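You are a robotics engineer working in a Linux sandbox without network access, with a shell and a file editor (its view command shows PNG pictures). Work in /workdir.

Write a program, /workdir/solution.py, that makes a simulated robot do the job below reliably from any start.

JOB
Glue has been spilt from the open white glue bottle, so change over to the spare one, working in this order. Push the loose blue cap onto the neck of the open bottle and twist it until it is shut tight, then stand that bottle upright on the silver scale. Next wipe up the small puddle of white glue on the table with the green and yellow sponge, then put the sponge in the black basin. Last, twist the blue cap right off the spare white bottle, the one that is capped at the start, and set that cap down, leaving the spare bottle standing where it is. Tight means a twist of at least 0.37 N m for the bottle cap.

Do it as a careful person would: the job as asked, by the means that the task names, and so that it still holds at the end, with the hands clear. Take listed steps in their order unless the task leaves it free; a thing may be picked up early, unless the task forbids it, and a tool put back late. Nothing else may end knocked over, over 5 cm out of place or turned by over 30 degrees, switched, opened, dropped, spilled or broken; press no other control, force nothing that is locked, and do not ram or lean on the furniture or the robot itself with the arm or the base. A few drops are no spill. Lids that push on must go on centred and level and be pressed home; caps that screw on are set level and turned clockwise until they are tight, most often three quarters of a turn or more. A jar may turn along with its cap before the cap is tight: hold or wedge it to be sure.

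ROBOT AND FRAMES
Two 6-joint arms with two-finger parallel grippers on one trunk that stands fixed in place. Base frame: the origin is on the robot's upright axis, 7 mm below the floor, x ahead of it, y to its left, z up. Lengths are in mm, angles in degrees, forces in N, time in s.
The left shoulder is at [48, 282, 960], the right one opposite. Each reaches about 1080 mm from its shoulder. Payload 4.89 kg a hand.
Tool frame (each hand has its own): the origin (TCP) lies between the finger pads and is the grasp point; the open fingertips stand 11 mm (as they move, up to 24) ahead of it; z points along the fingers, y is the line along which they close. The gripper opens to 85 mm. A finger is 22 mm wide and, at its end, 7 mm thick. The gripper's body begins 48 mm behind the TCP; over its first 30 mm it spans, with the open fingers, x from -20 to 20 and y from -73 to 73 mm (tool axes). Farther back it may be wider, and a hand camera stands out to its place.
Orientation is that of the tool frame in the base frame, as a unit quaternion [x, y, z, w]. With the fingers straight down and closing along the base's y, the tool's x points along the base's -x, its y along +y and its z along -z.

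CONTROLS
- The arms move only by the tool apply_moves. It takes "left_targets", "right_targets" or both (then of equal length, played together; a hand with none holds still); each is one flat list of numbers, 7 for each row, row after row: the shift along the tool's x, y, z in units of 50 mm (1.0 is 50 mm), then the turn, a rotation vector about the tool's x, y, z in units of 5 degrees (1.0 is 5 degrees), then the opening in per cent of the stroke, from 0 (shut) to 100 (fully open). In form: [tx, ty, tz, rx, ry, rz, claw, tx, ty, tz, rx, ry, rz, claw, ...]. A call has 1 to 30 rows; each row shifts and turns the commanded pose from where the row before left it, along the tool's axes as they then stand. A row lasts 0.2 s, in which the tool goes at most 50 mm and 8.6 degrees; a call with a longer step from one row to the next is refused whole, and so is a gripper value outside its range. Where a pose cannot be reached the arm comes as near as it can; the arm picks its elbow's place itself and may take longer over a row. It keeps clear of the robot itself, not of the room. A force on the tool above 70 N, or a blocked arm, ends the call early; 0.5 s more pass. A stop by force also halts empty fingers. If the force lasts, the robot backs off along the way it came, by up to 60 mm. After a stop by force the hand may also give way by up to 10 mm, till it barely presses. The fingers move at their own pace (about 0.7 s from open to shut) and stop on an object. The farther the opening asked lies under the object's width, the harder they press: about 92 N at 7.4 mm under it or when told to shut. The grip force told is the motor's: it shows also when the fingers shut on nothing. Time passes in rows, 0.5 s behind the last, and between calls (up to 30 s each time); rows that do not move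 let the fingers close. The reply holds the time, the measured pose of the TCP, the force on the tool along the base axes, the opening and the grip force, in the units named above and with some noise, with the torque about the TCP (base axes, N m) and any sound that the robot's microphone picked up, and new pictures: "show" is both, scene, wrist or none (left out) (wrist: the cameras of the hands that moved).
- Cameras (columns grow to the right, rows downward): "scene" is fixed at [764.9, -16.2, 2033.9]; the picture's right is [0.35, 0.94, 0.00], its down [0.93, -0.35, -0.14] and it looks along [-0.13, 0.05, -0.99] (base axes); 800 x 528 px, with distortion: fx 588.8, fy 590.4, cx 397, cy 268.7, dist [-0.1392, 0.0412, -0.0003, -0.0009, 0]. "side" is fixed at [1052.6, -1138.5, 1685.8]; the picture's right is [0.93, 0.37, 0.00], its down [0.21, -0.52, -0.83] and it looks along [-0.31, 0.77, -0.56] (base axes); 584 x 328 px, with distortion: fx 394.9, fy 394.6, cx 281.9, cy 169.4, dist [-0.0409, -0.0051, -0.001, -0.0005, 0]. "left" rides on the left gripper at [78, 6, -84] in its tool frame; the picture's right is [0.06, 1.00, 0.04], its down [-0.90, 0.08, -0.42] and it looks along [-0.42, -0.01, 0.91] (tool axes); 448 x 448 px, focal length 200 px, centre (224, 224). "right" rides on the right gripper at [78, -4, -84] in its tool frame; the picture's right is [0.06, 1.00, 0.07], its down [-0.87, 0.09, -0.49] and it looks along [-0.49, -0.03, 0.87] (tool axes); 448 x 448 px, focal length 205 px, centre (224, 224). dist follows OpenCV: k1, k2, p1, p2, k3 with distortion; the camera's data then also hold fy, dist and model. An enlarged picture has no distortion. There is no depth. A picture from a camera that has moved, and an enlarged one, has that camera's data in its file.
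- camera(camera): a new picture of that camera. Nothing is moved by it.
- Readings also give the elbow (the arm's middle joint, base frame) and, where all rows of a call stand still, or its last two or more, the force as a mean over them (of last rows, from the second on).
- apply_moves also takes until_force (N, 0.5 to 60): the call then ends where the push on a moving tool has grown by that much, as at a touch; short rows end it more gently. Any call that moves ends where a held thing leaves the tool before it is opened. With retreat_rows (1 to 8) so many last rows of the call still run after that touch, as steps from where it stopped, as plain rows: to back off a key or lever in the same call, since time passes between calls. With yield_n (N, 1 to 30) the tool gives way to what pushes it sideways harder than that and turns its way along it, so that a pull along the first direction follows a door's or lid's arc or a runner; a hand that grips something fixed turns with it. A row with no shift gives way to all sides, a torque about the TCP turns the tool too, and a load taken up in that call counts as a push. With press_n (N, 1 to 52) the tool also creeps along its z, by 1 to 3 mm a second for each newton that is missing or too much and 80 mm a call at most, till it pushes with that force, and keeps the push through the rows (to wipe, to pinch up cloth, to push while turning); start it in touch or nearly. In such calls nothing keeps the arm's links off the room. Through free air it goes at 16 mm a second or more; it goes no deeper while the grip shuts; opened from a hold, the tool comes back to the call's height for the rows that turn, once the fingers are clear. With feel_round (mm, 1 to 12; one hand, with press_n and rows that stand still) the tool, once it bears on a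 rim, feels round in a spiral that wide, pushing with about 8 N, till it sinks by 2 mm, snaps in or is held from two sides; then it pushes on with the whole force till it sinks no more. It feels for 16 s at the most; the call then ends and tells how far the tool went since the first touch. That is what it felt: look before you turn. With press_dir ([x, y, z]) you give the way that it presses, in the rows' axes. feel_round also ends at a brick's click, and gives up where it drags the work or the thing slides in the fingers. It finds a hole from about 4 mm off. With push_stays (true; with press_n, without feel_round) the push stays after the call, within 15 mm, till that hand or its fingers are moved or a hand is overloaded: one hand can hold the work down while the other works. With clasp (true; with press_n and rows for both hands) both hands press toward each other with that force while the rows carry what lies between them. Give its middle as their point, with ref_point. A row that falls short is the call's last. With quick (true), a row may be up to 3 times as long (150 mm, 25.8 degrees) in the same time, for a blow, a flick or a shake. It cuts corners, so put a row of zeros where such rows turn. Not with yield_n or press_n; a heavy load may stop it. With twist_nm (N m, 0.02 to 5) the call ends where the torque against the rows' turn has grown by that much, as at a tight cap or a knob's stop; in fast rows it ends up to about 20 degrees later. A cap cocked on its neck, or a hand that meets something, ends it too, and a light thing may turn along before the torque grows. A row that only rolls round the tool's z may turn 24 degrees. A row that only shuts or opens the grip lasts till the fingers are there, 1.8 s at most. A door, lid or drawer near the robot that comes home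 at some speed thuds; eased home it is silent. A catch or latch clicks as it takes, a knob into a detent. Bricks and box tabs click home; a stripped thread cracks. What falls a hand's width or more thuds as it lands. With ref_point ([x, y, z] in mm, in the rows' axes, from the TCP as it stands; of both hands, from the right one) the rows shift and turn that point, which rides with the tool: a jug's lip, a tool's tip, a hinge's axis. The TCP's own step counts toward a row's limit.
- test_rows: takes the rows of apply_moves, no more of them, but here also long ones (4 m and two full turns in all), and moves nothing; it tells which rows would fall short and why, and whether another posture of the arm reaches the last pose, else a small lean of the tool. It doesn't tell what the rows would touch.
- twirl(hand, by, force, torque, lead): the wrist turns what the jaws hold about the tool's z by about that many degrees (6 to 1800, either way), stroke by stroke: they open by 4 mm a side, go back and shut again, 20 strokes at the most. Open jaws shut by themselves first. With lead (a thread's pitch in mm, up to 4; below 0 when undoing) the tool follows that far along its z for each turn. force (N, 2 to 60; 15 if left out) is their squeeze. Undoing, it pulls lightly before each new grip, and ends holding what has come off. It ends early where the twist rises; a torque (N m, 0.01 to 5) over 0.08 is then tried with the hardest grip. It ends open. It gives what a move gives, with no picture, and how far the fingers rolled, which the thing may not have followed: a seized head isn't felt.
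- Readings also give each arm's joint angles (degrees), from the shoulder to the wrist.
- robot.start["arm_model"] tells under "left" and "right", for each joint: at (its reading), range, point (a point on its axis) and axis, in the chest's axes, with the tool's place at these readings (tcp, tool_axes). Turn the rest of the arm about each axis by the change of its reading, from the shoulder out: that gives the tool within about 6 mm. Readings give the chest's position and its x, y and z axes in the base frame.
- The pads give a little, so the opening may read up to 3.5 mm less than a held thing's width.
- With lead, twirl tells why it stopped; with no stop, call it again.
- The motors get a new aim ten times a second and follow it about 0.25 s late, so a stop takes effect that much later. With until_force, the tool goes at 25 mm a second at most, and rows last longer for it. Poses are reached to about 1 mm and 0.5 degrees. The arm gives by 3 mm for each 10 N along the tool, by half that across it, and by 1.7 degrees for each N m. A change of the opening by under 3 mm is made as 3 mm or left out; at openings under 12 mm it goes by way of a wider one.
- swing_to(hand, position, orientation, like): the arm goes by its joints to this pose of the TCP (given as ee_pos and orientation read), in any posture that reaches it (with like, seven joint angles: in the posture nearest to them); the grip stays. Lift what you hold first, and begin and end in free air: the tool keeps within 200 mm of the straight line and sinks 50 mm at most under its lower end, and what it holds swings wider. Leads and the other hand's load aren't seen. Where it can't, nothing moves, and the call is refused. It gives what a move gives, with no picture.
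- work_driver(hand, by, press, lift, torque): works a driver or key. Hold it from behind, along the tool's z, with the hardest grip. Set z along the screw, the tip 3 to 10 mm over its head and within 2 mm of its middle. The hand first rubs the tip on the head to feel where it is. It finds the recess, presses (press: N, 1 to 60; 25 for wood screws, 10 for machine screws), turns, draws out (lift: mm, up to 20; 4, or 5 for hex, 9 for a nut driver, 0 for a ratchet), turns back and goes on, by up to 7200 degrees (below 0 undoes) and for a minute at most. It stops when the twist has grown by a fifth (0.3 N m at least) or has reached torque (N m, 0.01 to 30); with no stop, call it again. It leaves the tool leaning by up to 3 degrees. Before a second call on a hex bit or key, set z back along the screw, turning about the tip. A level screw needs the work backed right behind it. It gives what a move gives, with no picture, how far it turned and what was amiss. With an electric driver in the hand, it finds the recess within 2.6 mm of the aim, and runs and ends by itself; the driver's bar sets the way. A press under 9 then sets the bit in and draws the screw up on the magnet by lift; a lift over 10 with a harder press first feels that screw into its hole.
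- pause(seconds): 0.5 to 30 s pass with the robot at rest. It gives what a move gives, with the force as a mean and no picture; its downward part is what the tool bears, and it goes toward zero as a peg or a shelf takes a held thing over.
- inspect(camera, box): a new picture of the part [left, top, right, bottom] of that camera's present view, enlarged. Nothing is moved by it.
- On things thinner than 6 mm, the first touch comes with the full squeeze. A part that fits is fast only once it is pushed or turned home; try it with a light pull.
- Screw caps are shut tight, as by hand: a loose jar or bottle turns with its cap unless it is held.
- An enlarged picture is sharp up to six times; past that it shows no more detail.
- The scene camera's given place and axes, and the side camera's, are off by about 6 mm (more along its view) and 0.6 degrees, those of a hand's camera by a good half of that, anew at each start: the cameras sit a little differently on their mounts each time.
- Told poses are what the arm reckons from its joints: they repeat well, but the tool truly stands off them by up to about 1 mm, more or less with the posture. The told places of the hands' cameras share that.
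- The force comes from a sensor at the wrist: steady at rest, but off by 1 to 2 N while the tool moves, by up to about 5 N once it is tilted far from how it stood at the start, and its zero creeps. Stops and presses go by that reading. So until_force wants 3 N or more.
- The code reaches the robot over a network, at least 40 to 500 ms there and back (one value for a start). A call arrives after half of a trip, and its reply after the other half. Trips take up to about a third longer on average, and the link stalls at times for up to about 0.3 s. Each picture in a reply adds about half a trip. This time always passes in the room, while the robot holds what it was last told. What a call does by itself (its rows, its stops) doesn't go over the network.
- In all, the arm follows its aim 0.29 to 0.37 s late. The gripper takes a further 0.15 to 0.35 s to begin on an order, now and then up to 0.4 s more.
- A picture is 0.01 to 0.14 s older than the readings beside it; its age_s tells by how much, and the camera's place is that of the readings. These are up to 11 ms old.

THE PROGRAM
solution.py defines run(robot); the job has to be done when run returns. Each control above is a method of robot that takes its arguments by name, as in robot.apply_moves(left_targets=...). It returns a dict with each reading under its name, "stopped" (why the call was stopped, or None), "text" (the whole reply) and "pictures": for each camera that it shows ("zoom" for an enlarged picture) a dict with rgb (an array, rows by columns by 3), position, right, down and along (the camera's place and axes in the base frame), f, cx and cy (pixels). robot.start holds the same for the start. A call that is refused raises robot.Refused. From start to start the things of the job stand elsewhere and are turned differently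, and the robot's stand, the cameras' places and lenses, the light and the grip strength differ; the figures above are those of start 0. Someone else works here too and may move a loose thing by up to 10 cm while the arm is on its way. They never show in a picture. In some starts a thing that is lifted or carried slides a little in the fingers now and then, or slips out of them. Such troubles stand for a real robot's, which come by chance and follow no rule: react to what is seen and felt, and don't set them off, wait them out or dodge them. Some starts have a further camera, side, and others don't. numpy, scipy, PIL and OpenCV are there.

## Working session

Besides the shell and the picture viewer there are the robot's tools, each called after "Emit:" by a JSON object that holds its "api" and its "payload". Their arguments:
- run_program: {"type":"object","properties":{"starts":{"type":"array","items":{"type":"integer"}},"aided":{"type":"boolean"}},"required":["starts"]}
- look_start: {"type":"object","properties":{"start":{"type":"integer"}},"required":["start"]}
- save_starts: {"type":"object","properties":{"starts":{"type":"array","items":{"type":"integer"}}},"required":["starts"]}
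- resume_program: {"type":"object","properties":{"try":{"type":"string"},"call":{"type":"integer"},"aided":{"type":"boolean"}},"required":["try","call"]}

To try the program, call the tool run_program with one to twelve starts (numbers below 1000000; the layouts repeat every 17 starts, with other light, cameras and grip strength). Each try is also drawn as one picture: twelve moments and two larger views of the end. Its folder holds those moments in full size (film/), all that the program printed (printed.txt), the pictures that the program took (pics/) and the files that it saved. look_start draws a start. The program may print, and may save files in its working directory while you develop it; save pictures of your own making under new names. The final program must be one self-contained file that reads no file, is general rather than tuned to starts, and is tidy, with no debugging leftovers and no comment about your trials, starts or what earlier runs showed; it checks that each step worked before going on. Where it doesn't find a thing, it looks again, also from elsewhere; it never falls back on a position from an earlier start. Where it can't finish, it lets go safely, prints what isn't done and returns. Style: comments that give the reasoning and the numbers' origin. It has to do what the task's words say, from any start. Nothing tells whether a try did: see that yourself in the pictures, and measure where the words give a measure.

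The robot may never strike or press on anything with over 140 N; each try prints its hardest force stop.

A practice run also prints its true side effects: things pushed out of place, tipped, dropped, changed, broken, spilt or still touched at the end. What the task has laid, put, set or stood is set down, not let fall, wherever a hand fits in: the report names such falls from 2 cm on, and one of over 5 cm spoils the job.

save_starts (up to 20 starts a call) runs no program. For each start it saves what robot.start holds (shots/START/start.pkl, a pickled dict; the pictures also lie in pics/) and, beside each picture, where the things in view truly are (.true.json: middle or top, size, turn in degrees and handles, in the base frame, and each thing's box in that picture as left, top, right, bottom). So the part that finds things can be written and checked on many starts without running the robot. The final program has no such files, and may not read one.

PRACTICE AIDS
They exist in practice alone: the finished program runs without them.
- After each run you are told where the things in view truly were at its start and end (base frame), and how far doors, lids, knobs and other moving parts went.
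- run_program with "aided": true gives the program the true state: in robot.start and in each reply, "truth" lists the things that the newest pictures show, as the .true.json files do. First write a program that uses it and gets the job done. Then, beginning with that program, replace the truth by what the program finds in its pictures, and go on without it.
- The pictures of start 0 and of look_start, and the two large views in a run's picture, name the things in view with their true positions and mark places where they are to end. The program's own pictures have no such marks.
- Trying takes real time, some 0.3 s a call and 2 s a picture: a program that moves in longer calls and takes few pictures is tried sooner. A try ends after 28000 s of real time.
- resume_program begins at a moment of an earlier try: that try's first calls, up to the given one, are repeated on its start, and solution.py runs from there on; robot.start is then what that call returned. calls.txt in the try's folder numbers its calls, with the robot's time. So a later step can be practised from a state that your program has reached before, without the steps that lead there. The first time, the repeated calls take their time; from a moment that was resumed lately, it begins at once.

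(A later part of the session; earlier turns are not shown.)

View /tmp/a.png

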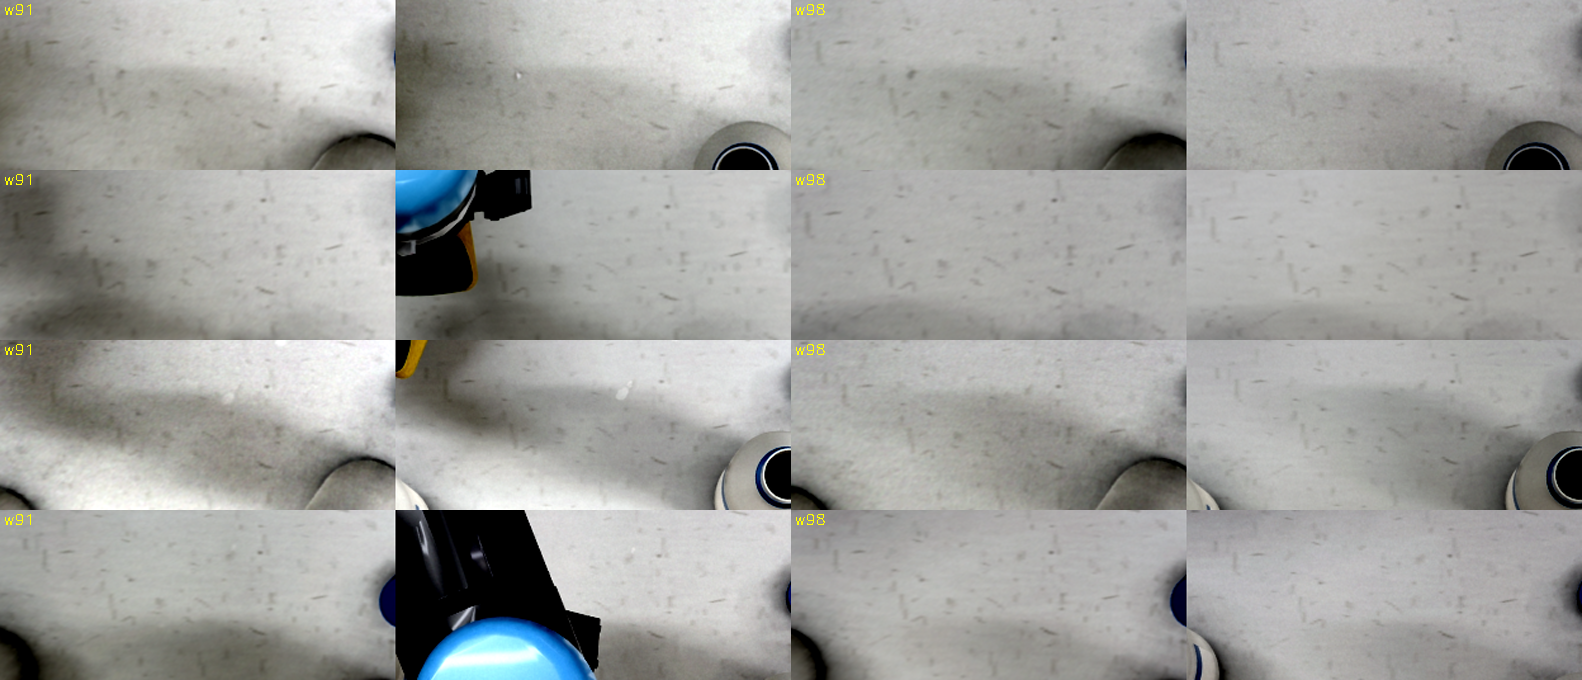

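```bash
cd /workdir; sed -n 1,560p solution.py
```

```text
"""Change over to the spare glue bottle.

One hand holds a bottle from the side while the other works its cap from above. Things are
found roughly by the scene camera and measured by a hand's camera just before they are touched.
Lengths are in mm, angles in degrees, forces in N, torques in N m, places in the base frame.
"""
import collections
import itertools

import cv2
import numpy as np
from scipy import ndimage
from scipy.optimize import least_squares
from scipy.spatial.transform import Rotation

# Shapes of the things at size 1. The workplace is scaled as a whole, so one measured factor
# (Bench.size) gives all their dimensions.
CAP_R, CAP_H = 20.6, 17.0
CAP_GRIP = 42.4                       # across its ribs, as the fingers feel it
BODY_R = 38.5
NECK_R, RIM_H = 18.2, 191.0
COLLAR_R, COLLAR_H = 20.9, 172.5      # the thin blue ring under the thread
CAPPED_H = 194.5                      # top of a cap that is screwed home
SPONGE_L, SPONGE_W, SPONGE_H = 96.0, 64.0, 34.0
BASIN_R, BASIN_H, BASIN_FLOOR = 174.0, 139.0, 4.0
SCALE_L, SCALE_W, SCALE_H = 236.0, 182.0, 20.0

STROKE = 85.0                         # the gripper's full opening
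UP = np.array([0.0, 0.0, 1.0])


class Trouble(Exception):
    """A step did not work out; it may be tried again after a fresh look."""


# ---------------------------------------------------------------------------------------------
# Poses and arms
#
# A pose is [x, y, z, yaw, lean]. The fingers always close along a level line. With no lean they
# point down and the camera trails the heading given by yaw; lean tips them toward that heading.
# Yaw is not wrapped, so that a path between two poses never crosses the wrist's stop.

def pose(xy, z, yaw=0.0, lean=0.0):
    return np.array([xy[0], xy[1], z, yaw, lean], float)


def shifted(p, by):
    return p + np.r_[by, 0.0, 0.0]


def heading(degrees):
    return np.array([np.cos(np.radians(degrees)), np.sin(np.radians(degrees))])


def bearing(v):
    return float(np.degrees(np.arctan2(v[1], v[0])))


def apart(a, b):
    """Level distance between two places."""
    return float(np.hypot(a[0] - b[0], a[1] - b[1]))


def turn(vector):
    return cv2.Rodrigues(np.asarray(vector, float))[0]


def axes(p):
    """The tool's axes at a pose, as columns."""
    return turn(UP * np.radians(p[3])) @ turn([0, -np.radians(p[4]), 0]) @ np.diag([-1.0, 1, -1])


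def placing(point, xy, z, yaw, lean):
    """The pose that has this point of the tool frame at a place."""
    p = pose(xy, z, yaw, lean)
    return shifted(p, -axes(p) @ point)


def between(a, b, mm, degrees):
    """Poses after a, up to b, in even steps no longer than these."""
    d = b - a
    n = max(1, int(np.ceil(max(np.linalg.norm(d[:3]) / mm, np.linalg.norm(d[3:]) / degrees))))
    return [a + d * i / n for i in range(1, n + 1)]


def tip_lead(gap):
    """How far the fingertips stand ahead of the TCP: they swing on 57 mm links, from the
    stated 11 mm when open to 24 mm when shut."""
    return np.sqrt(57.15 ** 2 - (gap / 2 - 6) ** 2) - 33.0


def pinch(xy, z, yaw, lean, gap):
    """The pose in which the 22 mm wide fingers reach down to the height z beside a place.

    The more they lean, the nearer to their lower corner they take it: the pads are deepest there.
    """
    sine = heading(lean)[1]
    return placing([11 * sine, 0, tip_lead(gap)], xy, z + 11 * (abs(sine) - sine ** 2), yaw, lean)


def hand_balls(gap):
    """Balls [x, y, z, r] in the tool frame that fill the hand."""
    tip, half = tip_lead(gap), gap / 2
    balls = [[0, 0, -70, 26], [0, 0, -110, 42], [0, 0, -145, 43], [0, 0, -185, 46],    # the body
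             [80, 0, -94, 25], [55, 0, -110, 20]]                                      # the camera
    for side in (-1, 1):
        balls += [[0, side * (half + 3), tip - 10, 12], [0, side * (half + 7), tip - 30, 13],
                  [0, side * (half + 18), tip - 50, 17], [0, side * (44 + half / 4), -68, 21],
                  [-44, side * 9, -95, 17], [-44, side * 9, -118, 17]]      # a box on the far side
    return np.array(balls, float)


# What a hand carries: its name, its width between the fingers, the lean at which it is upright,
# and (in the tool frame) the middle of its underside and balls that fill it.
Load = collections.namedtuple("Load", "name width lean foot balls")


class Arm:
    """One arm: its kinematics, its latest readings and its moves."""

    # Seeds for the two wrist postures. Only with the wrist flipped can the hand lie level with
    # its camera and the forearm above it, clear of the table.
    UPRIGHT = (10, 0, 0, 85, 85, 90, 10)
    FLIPPED = (5, -5, 0, 110, 5, -75, 0)

    def __init__(self, robot, side, readings):
        self.robot, self.side, self.readings = robot, side, readings
        self.sign = 1 if side == "left" else -1
        model = robot.start["arm_model"][side]
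        chest, origin = np.array(readings["chest axes"]), np.array(readings["chest position"])
        self.zero, self.limits = np.array(model["at"]), np.array(model["range"])
        self.pivots = np.array(model["point"]) @ chest + origin
        self.hinges = np.array(model["axis"]) @ chest
        self.zero_tcp = np.array(model["tcp"]) @ chest + origin
        self.zero_axes = (np.array(model["tool_axes"]) @ chest).T
        self.first_tcp, self.first_axes = self.reading("ee_pos"), self.axes
        self.mount_error = np.zeros(6)            # the camera's shift and turn, tool frame
        self.opening = min(self.gap, STROKE)      # the opening last asked for
        self.load = None

    def reading(self, name):
        return np.array(self.readings[f"{self.side}_{name}"], float)

    @property
    def gap(self):
        return float(self.reading("finger_gap"))

    @property
    def joints(self):
        return self.reading("joint angles")

    @property
    def flipped(self):
        return self.joints[5] < 0

    @property
    def axes(self):
        return Rotation.from_quat(self.reading("orientation")).as_matrix()

    @property
    def pose(self):
        r, q = self.axes, self.joints
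        rough = 180.0 if self.flipped else self.sign * (q[6] - q[0])
        yaw = rough + (bearing(r[:, 1]) - 90 - rough + 180) % 360 - 180
        lean = np.degrees(np.arctan2(r[:2, 2] @ heading(yaw), -r[2, 2]))
        return np.r_[self.reading("ee_pos"), yaw, lean]

    @property
    def foot(self):
        return self.reading("ee_pos") + self.axes @ self.load.foot

    def forward(self, q):
        """TCP, tool axes, and each joint's pivot and hinge line at these joint angles."""
        r, t, pivots, hinges = np.eye(3), np.zeros(3), [], []
        for pivot, hinge, angle in zip(self.pivots, self.hinges, np.radians(q - self.zero)):
            pivots.append(r @ pivot + t)
            hinges.append(r @ hinge)
            r = r @ turn(hinge * angle)
            t = pivots[-1] - r @ pivot
        return r @ self.zero_tcp + t, r @ self.zero_axes, np.array(pivots), np.array(hinges)

    def solve(self, p, seed=None):
        """Joint angles near the seed that reach a pose, or None."""
        q, wanted = np.array(self.joints if seed is None else seed, float), axes(p)
        if q[5] > 0:
            q[6] = q[0] + self.sign * p[3]
        for _ in range(40):
            tcp, r, pivots, hinges = self.forward(q)
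            # 300 mm, about a link's length, count as much as one radian.
            miss = np.r_[(p[:3] - tcp) / 300, cv2.Rodrigues(wanted @ r.T)[0].ravel()]
            if np.abs(miss).max() < 2e-3:
                # Keep off the stops, and off a straight elbow, where the model's 6 mm matter.
                room = np.delete(np.minimum(q - self.limits[:, 0], self.limits[:, 1] - q), 2)
                return q if room.min() > 3 and q[3] > 14 else None
            jac = np.c_[np.cross(hinges, tcp - pivots) / 300, hinges].T
            step = jac.T @ np.linalg.solve(jac @ jac.T + 1e-3 * np.eye(6), miss)
            q += np.degrees(step * min(1.0, 0.4 / np.abs(step).max()))
        return None

    def outward(self, xy):
        """The bearing of a place from the arm's foot."""
        return bearing(np.subtract(xy[:2], self.pivots[0, :2]))

    def yaws(self, xy):
        """Every way to turn the hand over a place, the least twisted first."""
        return [self.outward(xy) + by for by in sorted(range(-135, 136, 15), key=abs)]

    def over(self, xy, z, yaw):
        """The pose that has the load's foot at this point, or the TCP of an empty hand."""
        if self.load:
            return placing(self.load.foot, xy, z, yaw, self.load.lean)
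        return pose(xy, z, yaw)

    def drawn_in(self, p, mm):
        return shifted(p, np.r_[-mm * heading(self.outward(p)), 0.0])

    def reaches(self, xy, z):
        return self.solve(pose(xy, z), self.UPRIGHT) is not None

    def within_reach(self, p):
        """A pose, drawn in as far as it has to be."""
        for mm in range(0, 300, 10):
            if self.solve(self.drawn_in(p, mm), self.UPRIGHT) is not None:
                return self.drawn_in(p, mm)
        raise Trouble(f"the {self.side} hand can't get near enough")

    def wound(self, p, direction):
        """A pose turned so that the wrist has the most roll left, clockwise (+1) or not (-1)."""
        roll = self.sign * self.solve(p, self.UPRIGHT)[6]
        return p + [0, 0, 0, direction * (self.limits[6, 1] - 12) - roll, 0]

    def balls(self, q, gap=None):
        """Balls [x, y, z, r] that fill the forearm, the wrist, the hand and its load."""
        tcp, r, pivots, hinges = self.forward(q)
        local = hand_balls(self.gap if gap is None else gap)
        if self.load:
            local = np.r_[local, self.load.balls]
        # The wrist's last two axes cross 100 mm behind the flange; its housings, about 90 mm
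        # thick, stand out a little past the crossings.
        wrist = pivots[6] - 100 * r[:, 2]
        links = [np.linspace(pivots[3], pivots[4], 7),
                 np.linspace(pivots[4], pivots[5] + 0.15 * (pivots[5] - pivots[4]), 4),
                 np.linspace(pivots[5], wrist + 0.2 * (wrist - pivots[5]), 4)]
        centres = np.vstack(links)
        return np.r_[np.c_[local[:, :3] @ r.T + tcp, local[:, 3]],
                     np.c_[centres, np.full(len(centres), 50.0)]]

    def call(self, control, **arguments):
        reply = getattr(self.robot, control)(**arguments)
        self.readings.update(reply)
        return reply

    def send(self, rows, **options):
        """Play rows [shift in mm, turn in degrees]; tells why they were stopped, or None."""
        table = np.c_[np.array(rows, float) / [50, 50, 50, 5, 5, 5],
                      np.full(len(rows), 100 * self.opening / STROKE)]
        for first in range(0, len(table), 30):
            options[f"{self.side}_targets"] = table[first:first + 30].ravel().tolist()
            stopped = self.call("apply_moves", **options)["stopped"]
            if stopped:
                return stopped
        return None

    def follow(self, waypoints, speed=200.0, **options):
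        """Go through poses in straight lines, at so many mm a second."""
        here = self.pose
        poses = []
        for a, b in zip([here] + list(waypoints), waypoints):
            # A row of rest at each corner keeps the lagging arm from cutting it. Turns of 6.5
            # degrees leave room, within the 8.6 allowed, to take out a stray tilt.
            poses += poses[-1:] + between(a, b, speed * 0.2, 6.5)
        rows, at, r = [], here[:3], self.axes
        for p in poses:
            step = np.degrees(cv2.Rodrigues(r.T @ axes(p))[0].ravel())
            step *= min(1.0, 8.5 / max(np.linalg.norm(step), 1e-9))
            rows.append(np.r_[r.T @ (p[:3] - at), step])
            at, r = p[:3], r @ turn(np.radians(step))
        return self.send(rows, **options)

    def go(self, *waypoints, speed=200.0):
        """Follow a path that is meant to be free, and make sure that the hand arrived."""
        stopped = self.follow(waypoints, speed)
        if stopped or np.linalg.norm(self.pose[:3] - waypoints[-1][:3]) > 8:
            raise Trouble(f"the {self.side} hand did not arrive ({stopped or 'it fell short'})")

    def swing(self, p, seed):
        """Change the wrist's posture on the way to a pose."""
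        joints = self.solve(p, seed)
        if joints is None:
            raise Trouble(f"the {self.side} wrist can't change its posture")
        self.call("swing_to", hand=self.side, position=p[:3].tolist(),
                  orientation=Rotation.from_matrix(axes(p)).as_quat().tolist(),
                  like=joints.tolist())

    def rise(self, mm, speed=100.0):
        """Go straight up; near full stretch, draw in once the fingers have cleared a cap."""
        path = [shifted(self.pose, UP * mm)]
        if self.solve(path[0]) is None:
            path = [shifted(self.pose, UP * min(mm, CAP_H)), self.within_reach(path[0])]
        self.go(*path, speed=speed)

    def wait(self, rows=3, **options):
        return self.send(np.zeros((rows, 6)), **options)

    def grip(self, opening):
        self.opening = float(np.clip(opening, 0, STROKE))
        self.wait(1)

    def weigh(self):
        """Upward force on the tool, as a mean at rest."""
        self.wait(3)
        return self.reading("force")[2]

    def touch_down(self, lowest, force=4.0, speed=12.0):
        """Sink until something bears against the hand; False if nothing does by that height."""
        goal = self.pose
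        goal[2] = lowest
        return self.follow([goal], speed, until_force=force) is not None

    def screw(self, degrees, lead, per_row, **options):
        """Roll about the tool's z (clockwise from above if positive), following a thread."""
        n = max(1, int(np.ceil(abs(degrees) / per_row)))
        return self.send([[0, 0, lead * degrees / 360 / n, 0, 0, degrees / n]] * n, **options)

    def roll_room(self, direction):
        """Degrees that the wrist can still roll clockwise (+1) or anticlockwise (-1)."""
        return self.limits[6, 1] - 5 + direction * self.sign * self.joints[6]


# ---------------------------------------------------------------------------------------------
# Pictures

class Camera:
    """A pinhole camera, from the data that come with a picture."""

    def __init__(self, picture, tool_axes=np.eye(3), mount_error=np.zeros(6)):
        self.told_origin = np.array(picture["position"], float)
        self.told_axes = np.array([picture[k] for k in ("right", "down", "along")], float).T
        self.f, self.centre = picture["f"], np.array([picture["cx"], picture["cy"]]) - 0.5
        self.tool_axes = tool_axes
        self.remount(mount_error)

    def remount(self, error):
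        """Correct the told camera by a shift (mm) and a turn (degrees) along the tool's axes."""
        self.origin = self.told_origin + self.tool_axes @ error[:3]
        self.axes = turn(self.tool_axes @ np.radians(error[3:])) @ self.told_axes

    def pixels(self, points):
        local = (np.asarray(points, float) - self.origin) @ self.axes
        return self.centre + self.f * local[..., :2] / np.maximum(local[..., 2:], 1.0)

    def on_level(self, pixels, z):
        """Where the rays through these pixels cross the height z."""
        flat = (np.atleast_2d(pixels) - self.centre) / self.f
        rays = np.c_[flat, np.ones(len(flat))] @ self.axes.T
        return self.origin[:2] + rays[:, :2] * (z - self.origin[2]) / np.minimum(rays[:, 2:], -1e-3)


class View(Camera):
    """An undistorted picture with its camera. Colours are scaled so that white reads 1."""

    def __init__(self, picture, tool_axes=np.eye(3), mount_error=np.zeros(6)):
        super().__init__(picture, tool_axes, mount_error)
        rgb = cv2.GaussianBlur(np.asarray(picture["rgb"], np.float32), (0, 0), 0.7)
        # The palest fifth of any view here is table or bottle; clipped pixels hide the cast.
        palest = rgb[rgb.min(2) >= np.percentile(rgb.min(2), 80)]
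        unclipped = palest[palest.max(1) < 250]
        self.rgb = rgb / np.maximum(np.median(unclipped if len(unclipped) > 200 else palest, 0), 1)


class Plan:
    """A view redrawn as a map of the level z: rows run along x and columns along y."""

    def __init__(self, view, z, low, high, cell):
        self.low, self.cell = np.array(low, float), cell
        self.xy = np.stack(np.meshgrid(np.arange(low[0], high[0], cell),
                                       np.arange(low[1], high[1], cell), indexing="ij"), -1)
        uv = view.pixels(np.dstack([self.xy, np.full(self.xy.shape[:2], z)])).astype(np.float32)
        self.rgb = cv2.remap(view.rgb, uv, None, cv2.INTER_LINEAR, borderMode=cv2.BORDER_REPLICATE)
        self.seen = ((uv >= 0) & (uv <= np.array(view.rgb.shape[1::-1]) - 1)).all(2)
        self.grey = self.rgb.mean(2)

    def distance(self, place):
        return np.linalg.norm(self.xy - place[:2], axis=2)

    def ring_mean(self, values, inner, outer):
        """Mean of the values over a ring of these radii around each cell."""
        n = int(outer / self.cell) + 1
        r = np.hypot(*np.mgrid[-n:n + 1, -n:n + 1]) * self.cell
        ring = ((r >= inner) & (r <= outer)).astype(np.float32)
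        return cv2.filter2D(values.astype(np.float32), -1, ring / ring.sum())

    def peak(self, score):
        """Place and value of the highest score in sight."""
        score = np.where(self.seen, score, -np.inf)
        cell = np.unravel_index(np.argmax(score), score.shape)
        return self.xy[cell].astype(float), float(score[cell])


def blueness(rgb):
    """Near 0 on the table, about 0.4 on a cap, half that under glare; dark noise is damped."""
    r, g, b = np.moveaxis(rgb, -1, 0)
    # The second term drops the cartons' teal print, the third their magenta.
    return np.minimum.reduce([b - r, 3 * (b - g), 8 * (g - r) + 0.2]) / (b + r + 0.15)


def greenness(rgb):
    """About 0.25 on the sponge's scouring side and under 0.1 on the cartons' pale green."""
    r, g, b = np.moveaxis(rgb, -1, 0)
    return (g - np.maximum(r, b)) / (g + 0.15)


def yellowness(rgb):
    """0.35 or more on the sponge's foam and under 0.25 on bare card."""
    r, g, b = np.moveaxis(rgb, -1, 0)
    return (np.minimum(r, g) - b) / (np.maximum(r, g) + 0.15)


def blobs(mask, least):
    """Outlines (pixel lists) of the patches that cover at least so many pixels."""
    outlines = cv2.findContours(mask.astype(np.uint8), cv2.RETR_EXTERNAL, cv2.CHAIN_APPROX_NONE)[0]
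    return [o[:, 0].astype(np.float32) for o in outlines if cv2.contourArea(o) >= least]


def outer_edge(outline):
    """The points of an outline that lie on its convex hull: glare and fingers only dent it."""
    hull = cv2.convexHull(outline)
    some = outline[::max(1, len(outline) // 200)]
    return some[[cv2.pointPolygonTest(hull, (float(u), float(v)), True) < 1.2 for u, v in some]]


def cylinder_misses(view, edge, xy, bottom, top, radius):
    """By how much each edge pixel's ray misses grazing an upright cylinder."""
    a = view.on_level(edge, top) - xy
    d = view.on_level(edge, bottom) - xy - a
    t = np.clip(-(a * d).sum(1) / np.maximum((d * d).sum(1), 1e-9), 0, 1)
    return np.linalg.norm(a + t[:, None] * d, axis=1) - radius


def find_blue(view, near, within, bottom, top, radius, ring=False, slack=0.06, avoid=(), hue=0.13):
    """The blue cylinder (or collar ring) of this shape that stands within reach of a place.

    Gives [x, y, radius] and its edge pixels, or None. slack is the share by which the radius may
    seem to differ, as it does when the height is only roughly known. avoid lists the places of
    other things that look the same. hue is the least blueness that counts.
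    """
    px = view.f / (np.r_[near[:2], top] - view.origin).dot(view.axes[:, 2])
    mask = (blueness(view.rgb) > hue).astype(np.uint8)
    # Close over the glints on a cap's ribs, about 2 mm wide.
    mask = cv2.morphologyEx(mask, cv2.MORPH_CLOSE, np.ones((int(px) * 2 + 1,) * 2, np.uint8))
    best = None
    for outline in blobs(mask, (0.15 if ring else 1.0) * (radius * px) ** 2):
        solid = cv2.contourArea(outline) / cv2.contourArea(cv2.convexHull(outline))
        edge = outer_edge(outline)
        guess = view.on_level(edge, (bottom + top) / 2).mean(0)
        if (apart(guess, near) > within + radius or len(edge) < 12 or (solid < 0.7 and not ring)
                or any(apart(guess, place) < 30 for place in avoid)):
            continue
        fit = least_squares(lambda v: cylinder_misses(view, edge, v[:2], bottom, top, v[2]),
                            np.r_[guess, radius], loss="soft_l1", f_scale=0.3)
        close = np.abs(fit.fun) < 0.6 + 1 / px
        spokes = view.on_level(edge[close], (bottom + top) / 2) - fit.x[:2]
        sectors = len(np.unique(np.arctan2(spokes[:, 1], spokes[:, 0]) // (np.pi / 9)))
        u, v = np.clip(view.pixels(np.r_[fit.x[:2], top]), 0, np.array(mask.shape[::-1]) - 1)
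        off = abs(fit.x[2] / radius - 1)
        # The neck hides up to half of the collar; a cap shows nearly all of its 18 sectors.
        if (close.mean() > 0.7 and sectors >= (7 if ring else 12)
                and off < slack + 0.6 / (radius * px) and bool(mask[int(v), int(u)]) != ring
                and apart(fit.x, near) <= within and (best is None or off < best[0])):
            best = off, fit.x, edge[close]
    return best and best[1:]


def find_cap_on_edge(view, ground, size):
    """Place of a cap that stands on its edge like a wheel, and the heading of its axle."""
    spokes, axle = heading(np.arange(0, 360, 10)), ground + CAP_R * size

    def extents(pixels):
        return (view.on_level(pixels, axle) @ spokes).max(0)

    def misses(place, outline):
        rim = np.c_[np.outer(spokes[0], heading(place[2] + 90)), spokes[1]] * CAP_R * size
        hubs = place[:2] + np.outer([-0.5, 0.5], heading(place[2])) * CAP_H * size
        rims = np.vstack([rim + [*hub, axle] for hub in hubs])
        return extents(view.pixels(rims)) - extents(outline)

    for outline in blobs(blueness(view.rgb) > 0.1, 200):
        for way in (0, 60, 120):
            guess = np.r_[view.on_level(outline, axle).mean(0), way]
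            fit = least_squares(misses, guess, args=(outline,))
            if np.abs(fit.fun).max() < 3:             # a cap that lies flat misses by twice that
                return fit.x
    return None


def calibrate(sightings, xy, bottom, top, radius, height_doubt):
    """Fit a hand camera's mounting error and a blue cylinder to views from several sides.

    Gives the error, the cylinder as [x, y, rise over the given height, size factor], and the
    typical miss in mm.
    """
    def misses(v):
        middle, half = (bottom + top) / 2 + v[8], (top - bottom) / 2 * v[9]
        parts = []
        for view, edge in sightings:
            view.remount(v[:6])
            parts.append(cylinder_misses(view, edge, v[6:8], middle - half, middle + half,
                                         radius * v[9]) / np.sqrt(len(edge)))
        return np.concatenate(parts)

    # An outline is good to about 0.1 mm; the mount is stated to be off by some 3 mm and 0.35
    # degrees, which settles what the views can't tell apart. The size is known as well as the
    # bottle's height is.
    guess = np.r_[np.zeros(6), xy, 0.0, 1.0]
    doubt = np.array([3, 3, 5, 0.35, 0.35, 0.35, 50, 50, height_doubt, height_doubt / CAPPED_H])
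    fit = least_squares(lambda v: np.r_[misses(v) / 0.1, (v - guess) / doubt], guess, x_scale="jac")
    return fit.x[:6], fit.x[6:], np.linalg.norm(misses(fit.x)) / np.sqrt(len(sightings))


def find_table(views, low, high):
    """The height at which the views agree best on what lies flat on the table."""
    heights, costs = np.arange(620.0, 940.0, 5.0), []
    for z in heights:
        plans = [Plan(view, z, low, high, 5.0) for view in views]
        gaps = [np.minimum(np.abs(a.rgb - b.rgb).sum(2), 1.2)[a.seen & b.seen]
                for a, b in itertools.combinations(plans, 2)]
        costs.append(np.concatenate(gaps).mean())
    return float(heights[np.argmin(costs)])


def find_caps(views, z, size, low, high, oblong=1.9):
    """Places where several views agree on a cap-sized blue patch at the height z, the best first.

    The height tells the loose cap from one on a bottle, which look alike from above. oblong is
    the most by which the patch may be longer than wide.
    """
    sightings = []
    for view in views:
        places = []
        for outline in blobs(blueness(view.rgb) > 0.1, 40):
            hull = cv2.convexHull(outline)
            middle, sides, _ = cv2.minAreaRect(hull)
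            place = view.on_level(middle, z)[0]
            depth = (np.r_[place, z] - view.origin).dot(view.axes[:, 2])
            radius = np.sqrt(cv2.contourArea(hull) / np.pi) * depth / view.f
            # A cap's green lies less than half way from its red to its blue; that of the
            # cartons' teal drops two thirds of the way.
            r, g, b = colour = cv2.getRectSubPix(view.rgb, (5, 5), middle).mean((0, 1))
            if (0.65 < radius / (CAP_R * size) < 1.5 and max(sides) < oblong * min(sides)
                    and cv2.contourArea(outline) > 0.7 * cv2.contourArea(hull)
                    and blueness(colour) > 0.05 and g - r < 0.58 * (b - r)
                    and (place > low).all() and (place < high).all()):
                places.append(place)
        sightings.append(places)

    # Uncorrected cameras disagree by up to about 30 mm; a view that misses the cap counts as 40.
    def discord(place):
        return sum(min([40.0] + [apart(place, other) for other in places]) for places in sightings)

    caps = []
```

```bash
cd /workdir && sed -n 561,1092p solution.py
```

```text
    for place in sorted(itertools.chain(*sightings), key=discord):
        if discord(place) < 40 * len(views) - 45 and all(apart(place, cap) > 40 for cap in caps):
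            caps.append(place)
    return caps


def find_mouth(view, table, size, low, high):
    """An open bottle seen from above: a dark colourless disc in white surroundings."""
    plan = Plan(view, table + RIM_H * size, low, high, 1.5)
    palest, darkest = plan.rgb.max(2), plan.rgb.min(2)
    around = plan.ring_mean(np.minimum(darkest, 0.9), 23 * size, 30 * size)
    place, score = plan.peak(around - plan.ring_mean(2 * palest - darkest, 0, 15 * size))
    return place if score > 0.32 else None    # a mouth has about 0.5, the cartons' print 0.2


def find_sponge(view, ground, size, near, within):
    """Middle of the sponge and the heading of its long side, from whichever face is up."""
    best = None
    # The foam's sides are as yellow as its face, so its outline is centred half way up.
    for face, height in ((greenness(view.rgb) > 0.12, 1.0), (yellowness(view.rgb) > 0.27, 0.6)):
        for outline in blobs(face, 100):
            flat = view.on_level(outline, ground + height * SPONGE_H * size).astype(np.float32)
            middle, (a, b), angle = cv2.minAreaRect(flat)
            off = abs(max(a, b) / size / SPONGE_L - 1) + abs(min(a, b) / size / SPONGE_W - 1)
            if (off < 0.4 and cv2.contourArea(flat) > 0.65 * a * b and apart(middle, near) < within
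                    and (best is None or off < best[0])):
                best = off, np.r_[middle, (angle + (90 if b > a else 0) + 90) % 180 - 90]


def find_basin(view, table, size, low, high):
    """The basin's rim: dark all the way round inside, with the pale table outside."""
    plan = Plan(view, table + BASIN_H * size, np.array(low) - 200, np.array(high) + 200, 2.5)
    pale, r = np.clip(plan.grey, 0.12, 0.3), BASIN_R * size       # its shadow counts as pale
    place, score = plan.peak(plan.ring_mean(pale, r, r + 6) - plan.ring_mean(pale, r - 6, r)
                             - plan.ring_mean(pale - 0.12, 0, r - 10) / 2)
    return place if score > 0.025 else None


def find_scale(view, table, size, low, high):
    """Middle of the scale and its heading, from the display toward the pan.

    Its mirror-like top shows anything from grey to white, so it is known by its outline and by
    the dark tare button in one corner.
    """
    plan = Plan(view, table + SCALE_H * size, low, high, 2.0)
    grey = np.log(plan.grey + 0.15)
    slope = np.dstack([ndimage.gaussian_filter(grey, 1.0, order) for order in ((1, 0), (0, 1))])
    dip = ndimage.grey_closing(grey, 13) - grey       # dark spots under 26 mm; the button has 20
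    button = (plan.ring_mean(dip, 4 * size, 9 * size) - plan.ring_mean(dip, 12 * size, 16 * size)
              - 2 * plan.ring_mean(np.ptp(plan.rgb, axis=2), 0, 16 * size)) * plan.seen
    spots = np.argwhere((button == ndimage.maximum_filter(button, 9)) & (button > 0.05))
    # The four straight sides as seen from the button, which sits 92 mm before the middle and
    # 60 mm to its right; each may be met up to 4 mm to either side.
    t = np.linspace(-0.38, 0.38, 20)
    sides = np.array([np.c_[np.full(20, k), t] for k in (-0.5, 0.5)]
                     + [np.c_[t, np.full(20, k)] for k in (-0.5, 0.5)]) * [SCALE_L, SCALE_W]
    normals, to_middle = np.array([[1.0, 0], [1, 0], [0, 1], [0, 1]]), np.array([92.0, 60.0])
    leeway = np.arange(-4, 5, 2)[:, None, None, None] * normals[:, None]
    probes = (sides + to_middle) * size + leeway
    best = 0.65, None                                 # three sides of the four have to show
    for spot in sorted(spots, key=lambda cell: -button[tuple(cell)])[:25]:
        for angle in range(-180, 180, 2):
            r = np.array([heading(angle), heading(angle + 90)])
            cells = np.clip(np.rint(spot + probes @ r / plan.cell), 0, np.array(grey.shape) - 1)
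            met = np.abs(slope[cells[..., 0].astype(int), cells[..., 1].astype(int)] @ r.T)
            across = (met * (normals - normals[:, ::-1])[:, None]).sum(-1)    # less the slope along
            score = np.sqrt(np.clip(across / 0.04, 0, 1)).mean(2).max(0).mean()
            score *= min(1.0, 0.7 + button[tuple(spot)])
            if score > best[0]:
                best = score, np.r_[plan.xy[tuple(spot)] + to_middle * size @ r, angle]
    return best[1]


def find_puddle(views, table, low, high):
    """White on white: a pale patch some 50 mm across whose rim is darker all the way round."""
    total = 0.0
    for view in views:
        plan = Plan(view, table, low, high, 2.0)
        slope = np.dstack([ndimage.gaussian_filter(plan.grey, 0.7, o) for o in ((1, 0), (0, 1))])
        slope -= ndimage.gaussian_filter(slope, (4, 4, 0))        # soft shadows don't count
        closed = np.zeros_like(plan.grey)
        for angle in np.arange(16) * 22.5:
            spoke = np.zeros((41, 41), np.uint8)                  # from 12 to 40 mm out
            spoke[tuple(np.rint(20 + np.outer(heading(angle), np.arange(6, 21))).astype(int))] = 1
            drop = cv2.dilate((-slope @ heading(angle)).astype(np.float32), spoke, borderValue=0)
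            closed += np.clip((drop - 0.008) / 0.016, 0, 1) / 16  # the table's grain is below this
        pale = (plan.grey > 0.6) & (np.ptp(plan.rgb, axis=2) < 0.2) & plan.seen
        closed *= ndimage.distance_transform_edt(pale) * plan.cell > 40
        total = total + ndimage.gaussian_filter(closed ** 2, 3) / len(views)
    plan.seen[:] = True
    place, score = plan.peak(total)
    return place if score > 0.3 else None


def bare_table(view, table, low, high):
    """A map, and for each of its cells how far the bare table reaches around it."""
    plan = Plan(view, table, low, high, 2.0)
    # The cartons' white flaps have the table's colour but show by their edges.
    even = ndimage.gaussian_gradient_magnitude(plan.grey, 1.0) < 0.03
    bare = (plan.grey > 0.5) & (np.ptp(plan.rgb, axis=2) < 0.15) & even & plan.seen
    return plan, ndimage.distance_transform_edt(np.pad(bare, 1))[1:-1, 1:-1] * plan.cell


def find_glue(before, after, table, puddle):
    """Places where glue still shows around a wiped puddle, the largest first.

    Both views are from one standpoint, so the table's own scratches cancel. Under the old puddle
    they can't; there they are told from glue by being dark only, while glue gleams.
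    """
    old, new = (Plan(view, table, puddle - 125, puddle + 125, 1.0) for view in (before, after))

    def relief(plan):
        ground = cv2.medianBlur(np.clip(plan.grey * 170, 1, 255).astype(np.uint8), 21) / 170
        return plan.grey / ground - 1

    now, then = relief(new), relief(old)
    fresh = np.abs(now) - 1.3 * ndimage.maximum_filter(np.abs(then), 5)
    marks = np.where(new.distance(puddle) < 45, np.maximum(now, -now - 0.08), fresh) > 0.045
    # Leave out the edges of the hand and of other things, which are dark or coloured.
    pale = np.minimum(old.rgb.min(2), new.rgb.min(2)) > 0.55
    marks &= ndimage.distance_transform_edt(pale & new.seen) > 12
    groups, count = ndimage.label(ndimage.binary_dilation(marks, iterations=5))
    spots = [new.xy[marks & (groups == i + 1)] for i in range(count)]
    return [spot.mean(0) for spot in sorted(spots, key=len, reverse=True) if len(spot) >= 8]



# ---------------------------------------------------------------------------------------------
# The bench: what stands where, and how the arms move among it

LOW, HIGH = (450, -650), (1000, 700)  # the strip of table that the arms can work on
ROOM = 25.0                           # a gap to the next thing that needs no further thought
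TIGHT_ROOM = 5.0                      # the least gap that the measured places can vouch for

# Upright rings [along, across, inner radius, outer radius, height] that enclose each thing.
BOTTLE_RINGS = [[0, 0, 0, BODY_R, 150], [0, 0, 0, 30, 170], [0, 0, 0, COLLAR_R, CAPPED_H]]
RINGS = {
    "used bottle": BOTTLE_RINGS,
    "spare bottle": BOTTLE_RINGS,
    "cap": [[0, 0, 0, CAP_R, CAP_H]],
    "sponge": [[along, 0, 0, 42, SPONGE_H] for along in (-20, 20)],
    "puddle": [[0, 0, 0, 45, 1]],
    "basin": [[0, 0, BASIN_R - 21 * k, BASIN_R, BASIN_H * (4 - k) / 3] for k in (1, 2, 3)],
    "scale": [[SCALE_L * i / 8, SCALE_W * k / 6, 0, 21, SCALE_H]
              for i in np.arange(-3.5, 4) for k in np.arange(-2.5, 3)],
}
BOTTLES = ("used bottle", "spare bottle")

# Balls [along, across, up, radius] that fill the things that get carried.
BALLS = {
    "used bottle": [[0, 0, up, BODY_R] for up in (40, 70, 100, 130)]
                   + [[*heading(angle) * (BODY_R - 8), 10, 12] for angle in range(0, 360, 45)],
    "cap": [[0, 0, CAP_H, CAP_R + 2]],
    "sponge": [[along, across, 17, 19] for along in (-34, 0, 34) for across in (-18, 18)],
}


def first(results):
    return next((result for result in results if result is not None), None)


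def backed_off(p, mm):
    """A level hand's pose, so far back from the thing that it points at."""
    return shifted(p, np.r_[mm * heading(p[3]), 0.0])


class Bench:
    def __init__(self, robot):
        self.robot = robot
        readings = dict(robot.start)
        self.left, self.right = self.arms = [Arm(robot, s, readings) for s in ("left", "right")]
        self.forget()

    def forget(self):
        self.table, self.size = None, None
        self.places = {}                          # name: [x, y], with a heading if it has one
        self.capped = {"used bottle": False, "spare bottle": True}
        self.scene, self.scene_error = None, np.zeros(6)
        self.fresh = set()                        # what was seen since the hands last set out
        for arm in self.arms:
            arm.mount_error = np.zeros(6)

    def other(self, arm):
        return self.right if arm is self.left else self.left

    @property
    def overhead(self):
        """A height of the TCP at which the fingers clear even a bottle on the scale."""
        return self.table + (SCALE_H + CAPPED_H) * self.size + 45

    def ground(self, xy):
        """Height of what a thing would stand on at this place."""
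        scale, basin = self.places.get("scale"), self.places.get("basin")
        if scale is not None:
            local = np.array([heading(scale[2]), heading(scale[2] + 90)]) @ (xy[:2] - scale[:2])
            if (np.abs(local) < np.array([SCALE_L, SCALE_W]) * self.size / 2).all():
                return self.table + SCALE_H * self.size
        if basin is not None and apart(xy, basin) < BASIN_R * self.size:
            return self.table + BASIN_FLOOR * self.size
        return self.table

    # Moving

    def obstacles(self, ignore=()):
        """Rings [x, y, inner radius, outer radius, top] around the things that aren't carried."""
        skip = set(ignore) | {arm.load.name for arm in self.arms if arm.load}
        parts = [np.zeros((0, 5))]
        for name in self.places.keys() - skip:
            place, rings = np.r_[self.places[name], 0.0], np.array(RINGS[name]) * self.size
            frame = np.array([heading(place[2]), heading(place[2] + 90)])
            foot = self.table if name in ("scale", "basin") else self.ground(place)
            parts.append(np.c_[place[:2] + rings[:, :2] @ frame, rings[:, 2:4], foot + rings[:, 4]])
        return np.vstack(parts)

    def clearance(self, arm, waypoints, ignore=(), gap=None):
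        """The least gap, up to ROOM, to the things and the other arm along a path.

        It is minus infinity where the path leaves the arm's reach.
        """
        rings, mate = self.obstacles(ignore), self.other(arm)
        others = mate.balls(mate.joints)
        poses = [p for a, b in zip(waypoints, waypoints[1:]) for p in between(a, b, 20, 12)]
        least, q = ROOM, arm.FLIPPED if waypoints[0][4] < -60 else arm.UPRIGHT
        for p in waypoints[:1] + poses:
            q = arm.solve(p, q)
            if q is None:
                return -np.inf
            balls = arm.balls(q, gap)[:, None]
            out = np.linalg.norm(balls[..., :2] - rings[:, :2], axis=2)
            beside = np.maximum(np.maximum(rings[:, 2] - out, out - rings[:, 3]), 0)
            to_things = np.hypot(beside, np.maximum(balls[..., 2] - rings[:, 4], 0))
            to_arm = np.linalg.norm(balls[..., :3] - others[:, :3], axis=2) - others[:, 3]
            least = min(least, (np.c_[to_things, to_arm] - balls[..., 3]).min())
        return least

    def travel(self, arm, goal, ignore=(), low=False):
        """Go up, across and down to a pose: over everything, or with low no higher than needed."""
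        start = arm.pose if arm.flipped else arm.within_reach(arm.pose)
        self.fresh = set()
        wanted = min(self.clearance(arm, [p], ignore) for p in (start, goal)) - 3
        cruise = min(start[2], goal[2]) if low else self.overhead
        best = min(wanted, TIGHT_ROOM), None
        for higher, inward in itertools.product((0, 25, 50, 100, 160, 230), (0, 40, 100)):
            route = [arm.drawn_in(pose(p, max(p[2], cruise + higher), *p[3:]), inward)
                     for p in (start, goal)] + [goal]
            room = self.clearance(arm, [start] + route, ignore)
            if room > best[0]:
                best = room, route
            if room > wanted:
                break
        if best[1] is None:
            raise Trouble(f"the {arm.side} arm has no clear way")
        arm.go(*best[1], speed=120 if arm.load else 200)

    def park(self, arm, shift=(0, 0, 0)):
        """Rest a hand out of the scene camera's way.

        An empty one waits before the table's edge with its own camera on the work; a load stays
        upright and over the table.
        """
        x, y, z = np.add((490, 300, 1230), shift)
        rest = pose([x, arm.sign * y], z, -arm.sign * 20, 33)
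        if arm.load:
            rest = pose([620, arm.sign * (y + 60)], self.overhead + 15, 0, arm.load.lean)
        if arm.flipped:
            self.travel(arm, self.level_rest(arm))
            arm.swing(rest, arm.UPRIGHT)
        elif self.table is None:
            arm.go(rest)
        elif np.abs(arm.pose - rest).max() > 3:
            self.travel(arm, rest)

    def level_rest(self, arm):
        """Where a hand changes its posture, well above and before the things."""
        return pose([540, arm.sign * 220], self.overhead + 90, 180 - arm.sign * 25, -82)

    def plan_descent(self, arm, goals, gap, ignore=()):
        """The first of these poses with good room on its way down, or else the roomiest.

        None if even that one is too tight.
        """
        best = TIGHT_ROOM - 2, None
        for goal in goals:
            room = self.clearance(arm, [goal, shifted(goal, UP * 45)], ignore, gap)
            if room > best[0] + 2:
                best = room, goal
            if room > ROOM / 2:
                break
        return best[1]

    def plan_hold(self, arm, name, xy):
        """The level grip on a bottle's body that has the most room; None if none has enough."""
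        best = TIGHT_ROOM - 2, None
        # Only from the robot's side of the table: what stands farther back is not on the map.
        for way in sorted(range(-90, 91, 5), key=lambda way: abs(way - arm.outward(xy))):
            # High on the straight wall and pitched 8 degrees down, the wrist clears the table.
            goal = pose(xy, self.ground(xy) + 100 * self.size, 180 + way, -82)
            q = arm.solve(goal, arm.FLIPPED)
            if q is None or q[5] < -138:          # folded further, the wrist meets the other hand
                continue
            room = self.clearance(arm, [backed_off(goal, 110), goal], [name], STROKE)
            if room > best[0] + 2:
                best = room, goal
            if room == ROOM:
                break
        return best[1]

    def free_spots(self, near, radius, ignore=()):
        """Places with so much bare table around them, the nearest first."""
        plan, bare = bare_table(self.scene, self.table, LOW, HIGH)
        for ring in self.obstacles(ignore):
            # The hand widens toward the wrist, so tall things need a wider berth.
            bare = np.minimum(bare, plan.distance(ring) - ring[3] - (ring[4] - self.table) / 4)
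        spots = plan.xy[::6, ::6][bare[::6, ::6] >= radius]
        return sorted(spots, key=lambda spot: apart(spot, near))[:150]

    def plan_landing(self, arm, near, radius, gap):
        """A pose in which the hand or its load comes down on a free spot of the table."""
        z = self.table + (0 if arm.load else tip_lead(gap))
        goal = first(self.plan_descent(arm, [arm.over(xy, z, yaw) for yaw in arm.yaws(xy)], gap)
                     for spare in (20, 10, 0) for xy in self.free_spots(near, radius + spare)
                     if arm.reaches(xy, self.overhead))
        if goal is None:
            raise Trouble("no free spot on the table is in reach")
        return goal

    # Looking

    def look(self, arm, centre, reach):
        """An enlarged view of the box centre +- reach, by an arm's camera or else the scene's."""
        camera = arm.side if arm else "scene"
        told = self.robot.start["pictures"][camera]
        corners = np.array(centre) + np.array(list(itertools.product((-1, 1), repeat=3))) * reach
        if arm:                                   # take the box along to the camera's told place
            corners = (corners - arm.pose[:3]) @ arm.axes @ arm.first_axes.T + arm.first_tcp
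        pixels, frame = Camera(told).pixels(corners), np.array(np.shape(told["rgb"])[1::-1])
        near = np.clip(pixels.min(0), 0, frame - 20)
        box = np.r_[near, np.clip(pixels.max(0), near + 20, frame)].astype(int).tolist()
        picture = self.left.call("inspect", camera=camera, box=box)["pictures"]["zoom"]
        if arm:
            return View(picture, arm.axes, arm.mount_error)
        return View(picture, mount_error=self.scene_error)

    def look_down(self):
        self.scene = self.look(None, (720, 20, 800), (220, 600, 0))
        return self.scene

    def survey(self, *needed):
        """Park the hands and map the table; look from elsewhere while a thing is missing."""
        if self.fresh >= set(needed):
            return
        for shift in ((0, 0, 0), (-50, 120, 30), (20, -130, 0)):
            for arm in self.arms:
                self.park(arm, shift)
            views = [self.look_down()]
            for arm in self.arms:                 # each takes in its own side and the middle
                views.append(self.look(arm, (720, arm.sign * 180, 880), (140, 370, 130)))
            if self.table is None:
                self.table = find_table(views, LOW, HIGH)
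                self.size = (self.table - 7) / 812        # the table is 812 mm high at size 1
            self.fresh = self.recognise(views)
            if "puddle" in needed:
                self.spot_puddle()
            missing = set(needed) - self.fresh
            if not missing:
                return
        raise Trouble("can't find the " + " or the ".join(sorted(missing)))

    def recognise(self, views):
        """Put what these views show on the map; gives the names of those things."""
        table, size = self.table, self.size
        found = {
            "scale": first(find_scale(view, table, size, LOW, HIGH) for view in views),
            "basin": first(find_basin(view, table, size, LOW, HIGH) for view in views),
            "sponge": first(find_sponge(view, table, size, (700, -100), 550) for view in views),
            # Should it stand on its edge, it looks 2.4 times as long as wide.
            "cap": first(find_caps(views, table + 10, size, LOW, HIGH, oblong=2.7)),
        }
        # Half way between a cap's height on the table and on the scale serves for both.
        level = CAPPED_H - 10 + SCALE_H / 2 * bool(self.places)
        tops = [(xy, True) for xy in find_caps(views, table + level * size, size, LOW, HIGH)]
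        mouth = find_mouth(self.scene, table, size, LOW, HIGH)
        if mouth is not None and all(apart(mouth, xy) > 40 for xy, _ in tops):
            tops.append((mouth, False))
        # The bottles differ only by the cap at first, and by where they last stood later on.
        claims = [(apart(xy, self.places[name]) if name in self.places else rank, name, rank)
                  for name in BOTTLES for rank, (xy, capped) in enumerate(tops)
                  if name in self.places or capped == self.capped[name]]
        taken = set()
        for distance, name, rank in sorted(claims):
            if distance < 150 and name not in found and rank not in taken:
                found[name], self.capped[name] = tops[rank]
                taken.add(rank)
        found = {name: place for name, place in found.items() if place is not None}
        self.places.update(found)
        # A wide view is stretched toward its corners, where the basin stands.
        if "basin" in found:
            self.places["basin"] = first([self.sight(None, "basin", 40), found["basin"]])
        return set(found)

    def spot_puddle(self):
        """The puddle's thin rim needs closer views: of the table's middle, then of its sides."""
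        for y in (50, -250, 350):
            views = [self.look(arm, (690, y, self.table), (130, 200, 0))
                     for arm in [None] + self.arms]
            place = find_puddle(views, self.table, (LOW[0], y - 260), (HIGH[0], y + 260))
            if place is not None:
                self.places["puddle"] = place
                self.fresh.add("puddle")
                return

    def blue_part(self, name):
        """Bottom, top and radius of a thing's blue part, and whether that is only the collar."""
        bottom, top, radius = ((0, CAP_H, CAP_R) if name == "cap" else
                               (COLLAR_H - 1, CAPPED_H, CAP_R) if self.capped[name] else
                               (COLLAR_H - 1, COLLAR_H + 1, COLLAR_R))
        foot = self.ground(self.places[name])
        return (foot + bottom * self.size, foot + top * self.size, radius * self.size,
                name != "cap" and not self.capped[name])

    def sight(self, arm, name, within):
        """A thing's place by a hand's camera, if it lies within so much of its place on the map."""
        near, size = self.places[name][:2], self.size
        if name == "sponge":
            top = self.ground(near) + SPONGE_H * size
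            view = self.look(arm, [*near, top], (within + 60, within + 60, 10))
            return find_sponge(view, self.ground(near), size, near, within)
        if name in ("scale", "basin"):
            find, height = (find_scale, SCALE_H) if name == "scale" else (find_basin, BASIN_H)
            reach = within + 185
            view = self.look(arm, [*near, self.table + height * size], (reach, reach, 0))
            place = find(view, self.table, size, near - reach, near + reach)
            return place if place is not None and apart(place, near) < within else None
        bottom, top, radius, ring = self.blue_part(name)
        view = self.look(arm, [*near, (bottom + top) / 2], (within + 25, within + 25, 12))
        twins = [self.places[other] for other in BOTTLES if other != name]
        found = find_blue(view, near, within, bottom, top, radius, ring, avoid=twins)
        return found and found[0][:2]

    def measure(self, arm, name, allowed):
        """Bring a thing's place up to date. Gives the change; more than allowed is trouble.

        Others may shift things by up to 100 mm, so that is how far around it is looked for.
        """
        place = first(self.sight(arm, name, within) for within in (20, 125))
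        if place is None:
            raise Trouble(f"the {name} is not where it was")
        change, self.places[name] = place[:2] - self.places[name][:2], place
        if np.linalg.norm(change) > allowed:
            raise Trouble(f"the {name} is {np.linalg.norm(change):.0f} mm from where it was")
        return change

    def has_moved(self, name):
        """A last look at the scale or the basin, by whichever camera sees enough of it."""
        place = first(self.sight(arm, name, 125) for arm in [None] + self.arms)
        moved = place is not None and apart(place, self.places[name]) > 20
        if moved:
            self.places[name] = place
        return moved

    def circle(self, arm, name):
        """View a bottle's top from four sides; gives each view with the blue part's outline."""
        xy, (bottom, top, radius, ring) = self.places[name], self.blue_part(name)
        out, sightings = arm.outward(xy), []
        arm.grip(STROKE)                          # shut fingers would hide part of it
        for yaw, up, back in ((0, 90, 65), (90, 55, 15), (-90, 55, 15), (0, 50, 15)):
            stand = pose(xy, self.table + CAPPED_H * self.size + up, out + yaw)
            self.travel(arm, arm.within_reach(arm.drawn_in(stand, back)), low=bool(sightings))
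            for within in (20, 125):
                view = self.look(arm, [*xy, top], (within + 25, within + 25, 12))
                found = find_blue(view, xy, within + 10, bottom, top, radius, ring, slack=0.2)
                if found:
                    self.places[name] = xy = found[0][:2]
                    sightings.append((view, found[1]))
                    break
        if len(sightings) < 3:
            raise Trouble(f"the {arm.side} camera can't make out the {name}")
        return sightings

    def true_up(self, arm, name, sightings, height_doubt):
        """Fit a hand's camera and a bottle's place to views of its blue part.

        Gives the rise and the size factor of that part over what was assumed.
        """
        error, fit, miss = calibrate(sightings, self.places[name], *self.blue_part(name)[:3],
                                     height_doubt)
        if miss > 0.8 or np.abs(error[:3]).max() > 20:
            raise Trouble(f"the views of the {name} disagree")
        arm.mount_error, self.places[name] = error, fit[:2]
        return fit[2:]

    def feel(self, arm, xy, expected, yaw):
        """The height at which the shut fingers meet a surface."""
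        arm.grip(0)
        self.travel(arm, pose(xy, expected + tip_lead(0) + 22, yaw), low=True)
        if not arm.touch_down(arm.pose[2] - 44, force=5, speed=10):
            raise Trouble("the fingers felt nothing at the height that was seen")
        height = arm.pose[2] - tip_lead(0)
        arm.rise(expected + 22 - height)
        self.park(arm)
        arm.grip(STROKE)
        return height

    def gauge(self):
        """Find everything, and true up the cameras, the things' size and the table's height."""
        left, right, (used, spare) = self.left, self.right, BOTTLES
        self.forget()
        self.survey(used, spare)
        collar = self.circle(left, used)
        rise, factor = self.true_up(left, used, collar, 30)
        self.table += rise + COLLAR_H * self.size * (1 - factor)
        self.size *= factor
        self.park(left)
        neck = self.places[used]
        mouth = find_mouth(self.look_down(), self.table, self.size, neck - 80, neck + 80)
        if mouth is None or apart(mouth, neck) > 45:
            raise Trouble("the scene camera and the hand's camera disagree")
        self.scene_error[:2] = neck - mouth
        self.survey(*RINGS)

        # Views from above can't tell a low table from a camera that sits high. Two light
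        # touches give both its height and a bottle's to about half a millimetre.
        spot = self.plan_landing(left, self.places["cap"], 15, 0)
        table = self.feel(left, spot, self.table, spot[3])
        cap = self.circle(right, spare)
        xy, top = self.places[spare], table + CAPPED_H * self.size
        arm = right if right.reaches(xy, top + 50) else left
        self.park(self.other(arm))
        top = self.feel(arm, xy, top, arm.outward(xy))
        self.table, self.size = table, (top - table) / CAPPED_H
        self.true_up(left, used, collar, 0.6)
```

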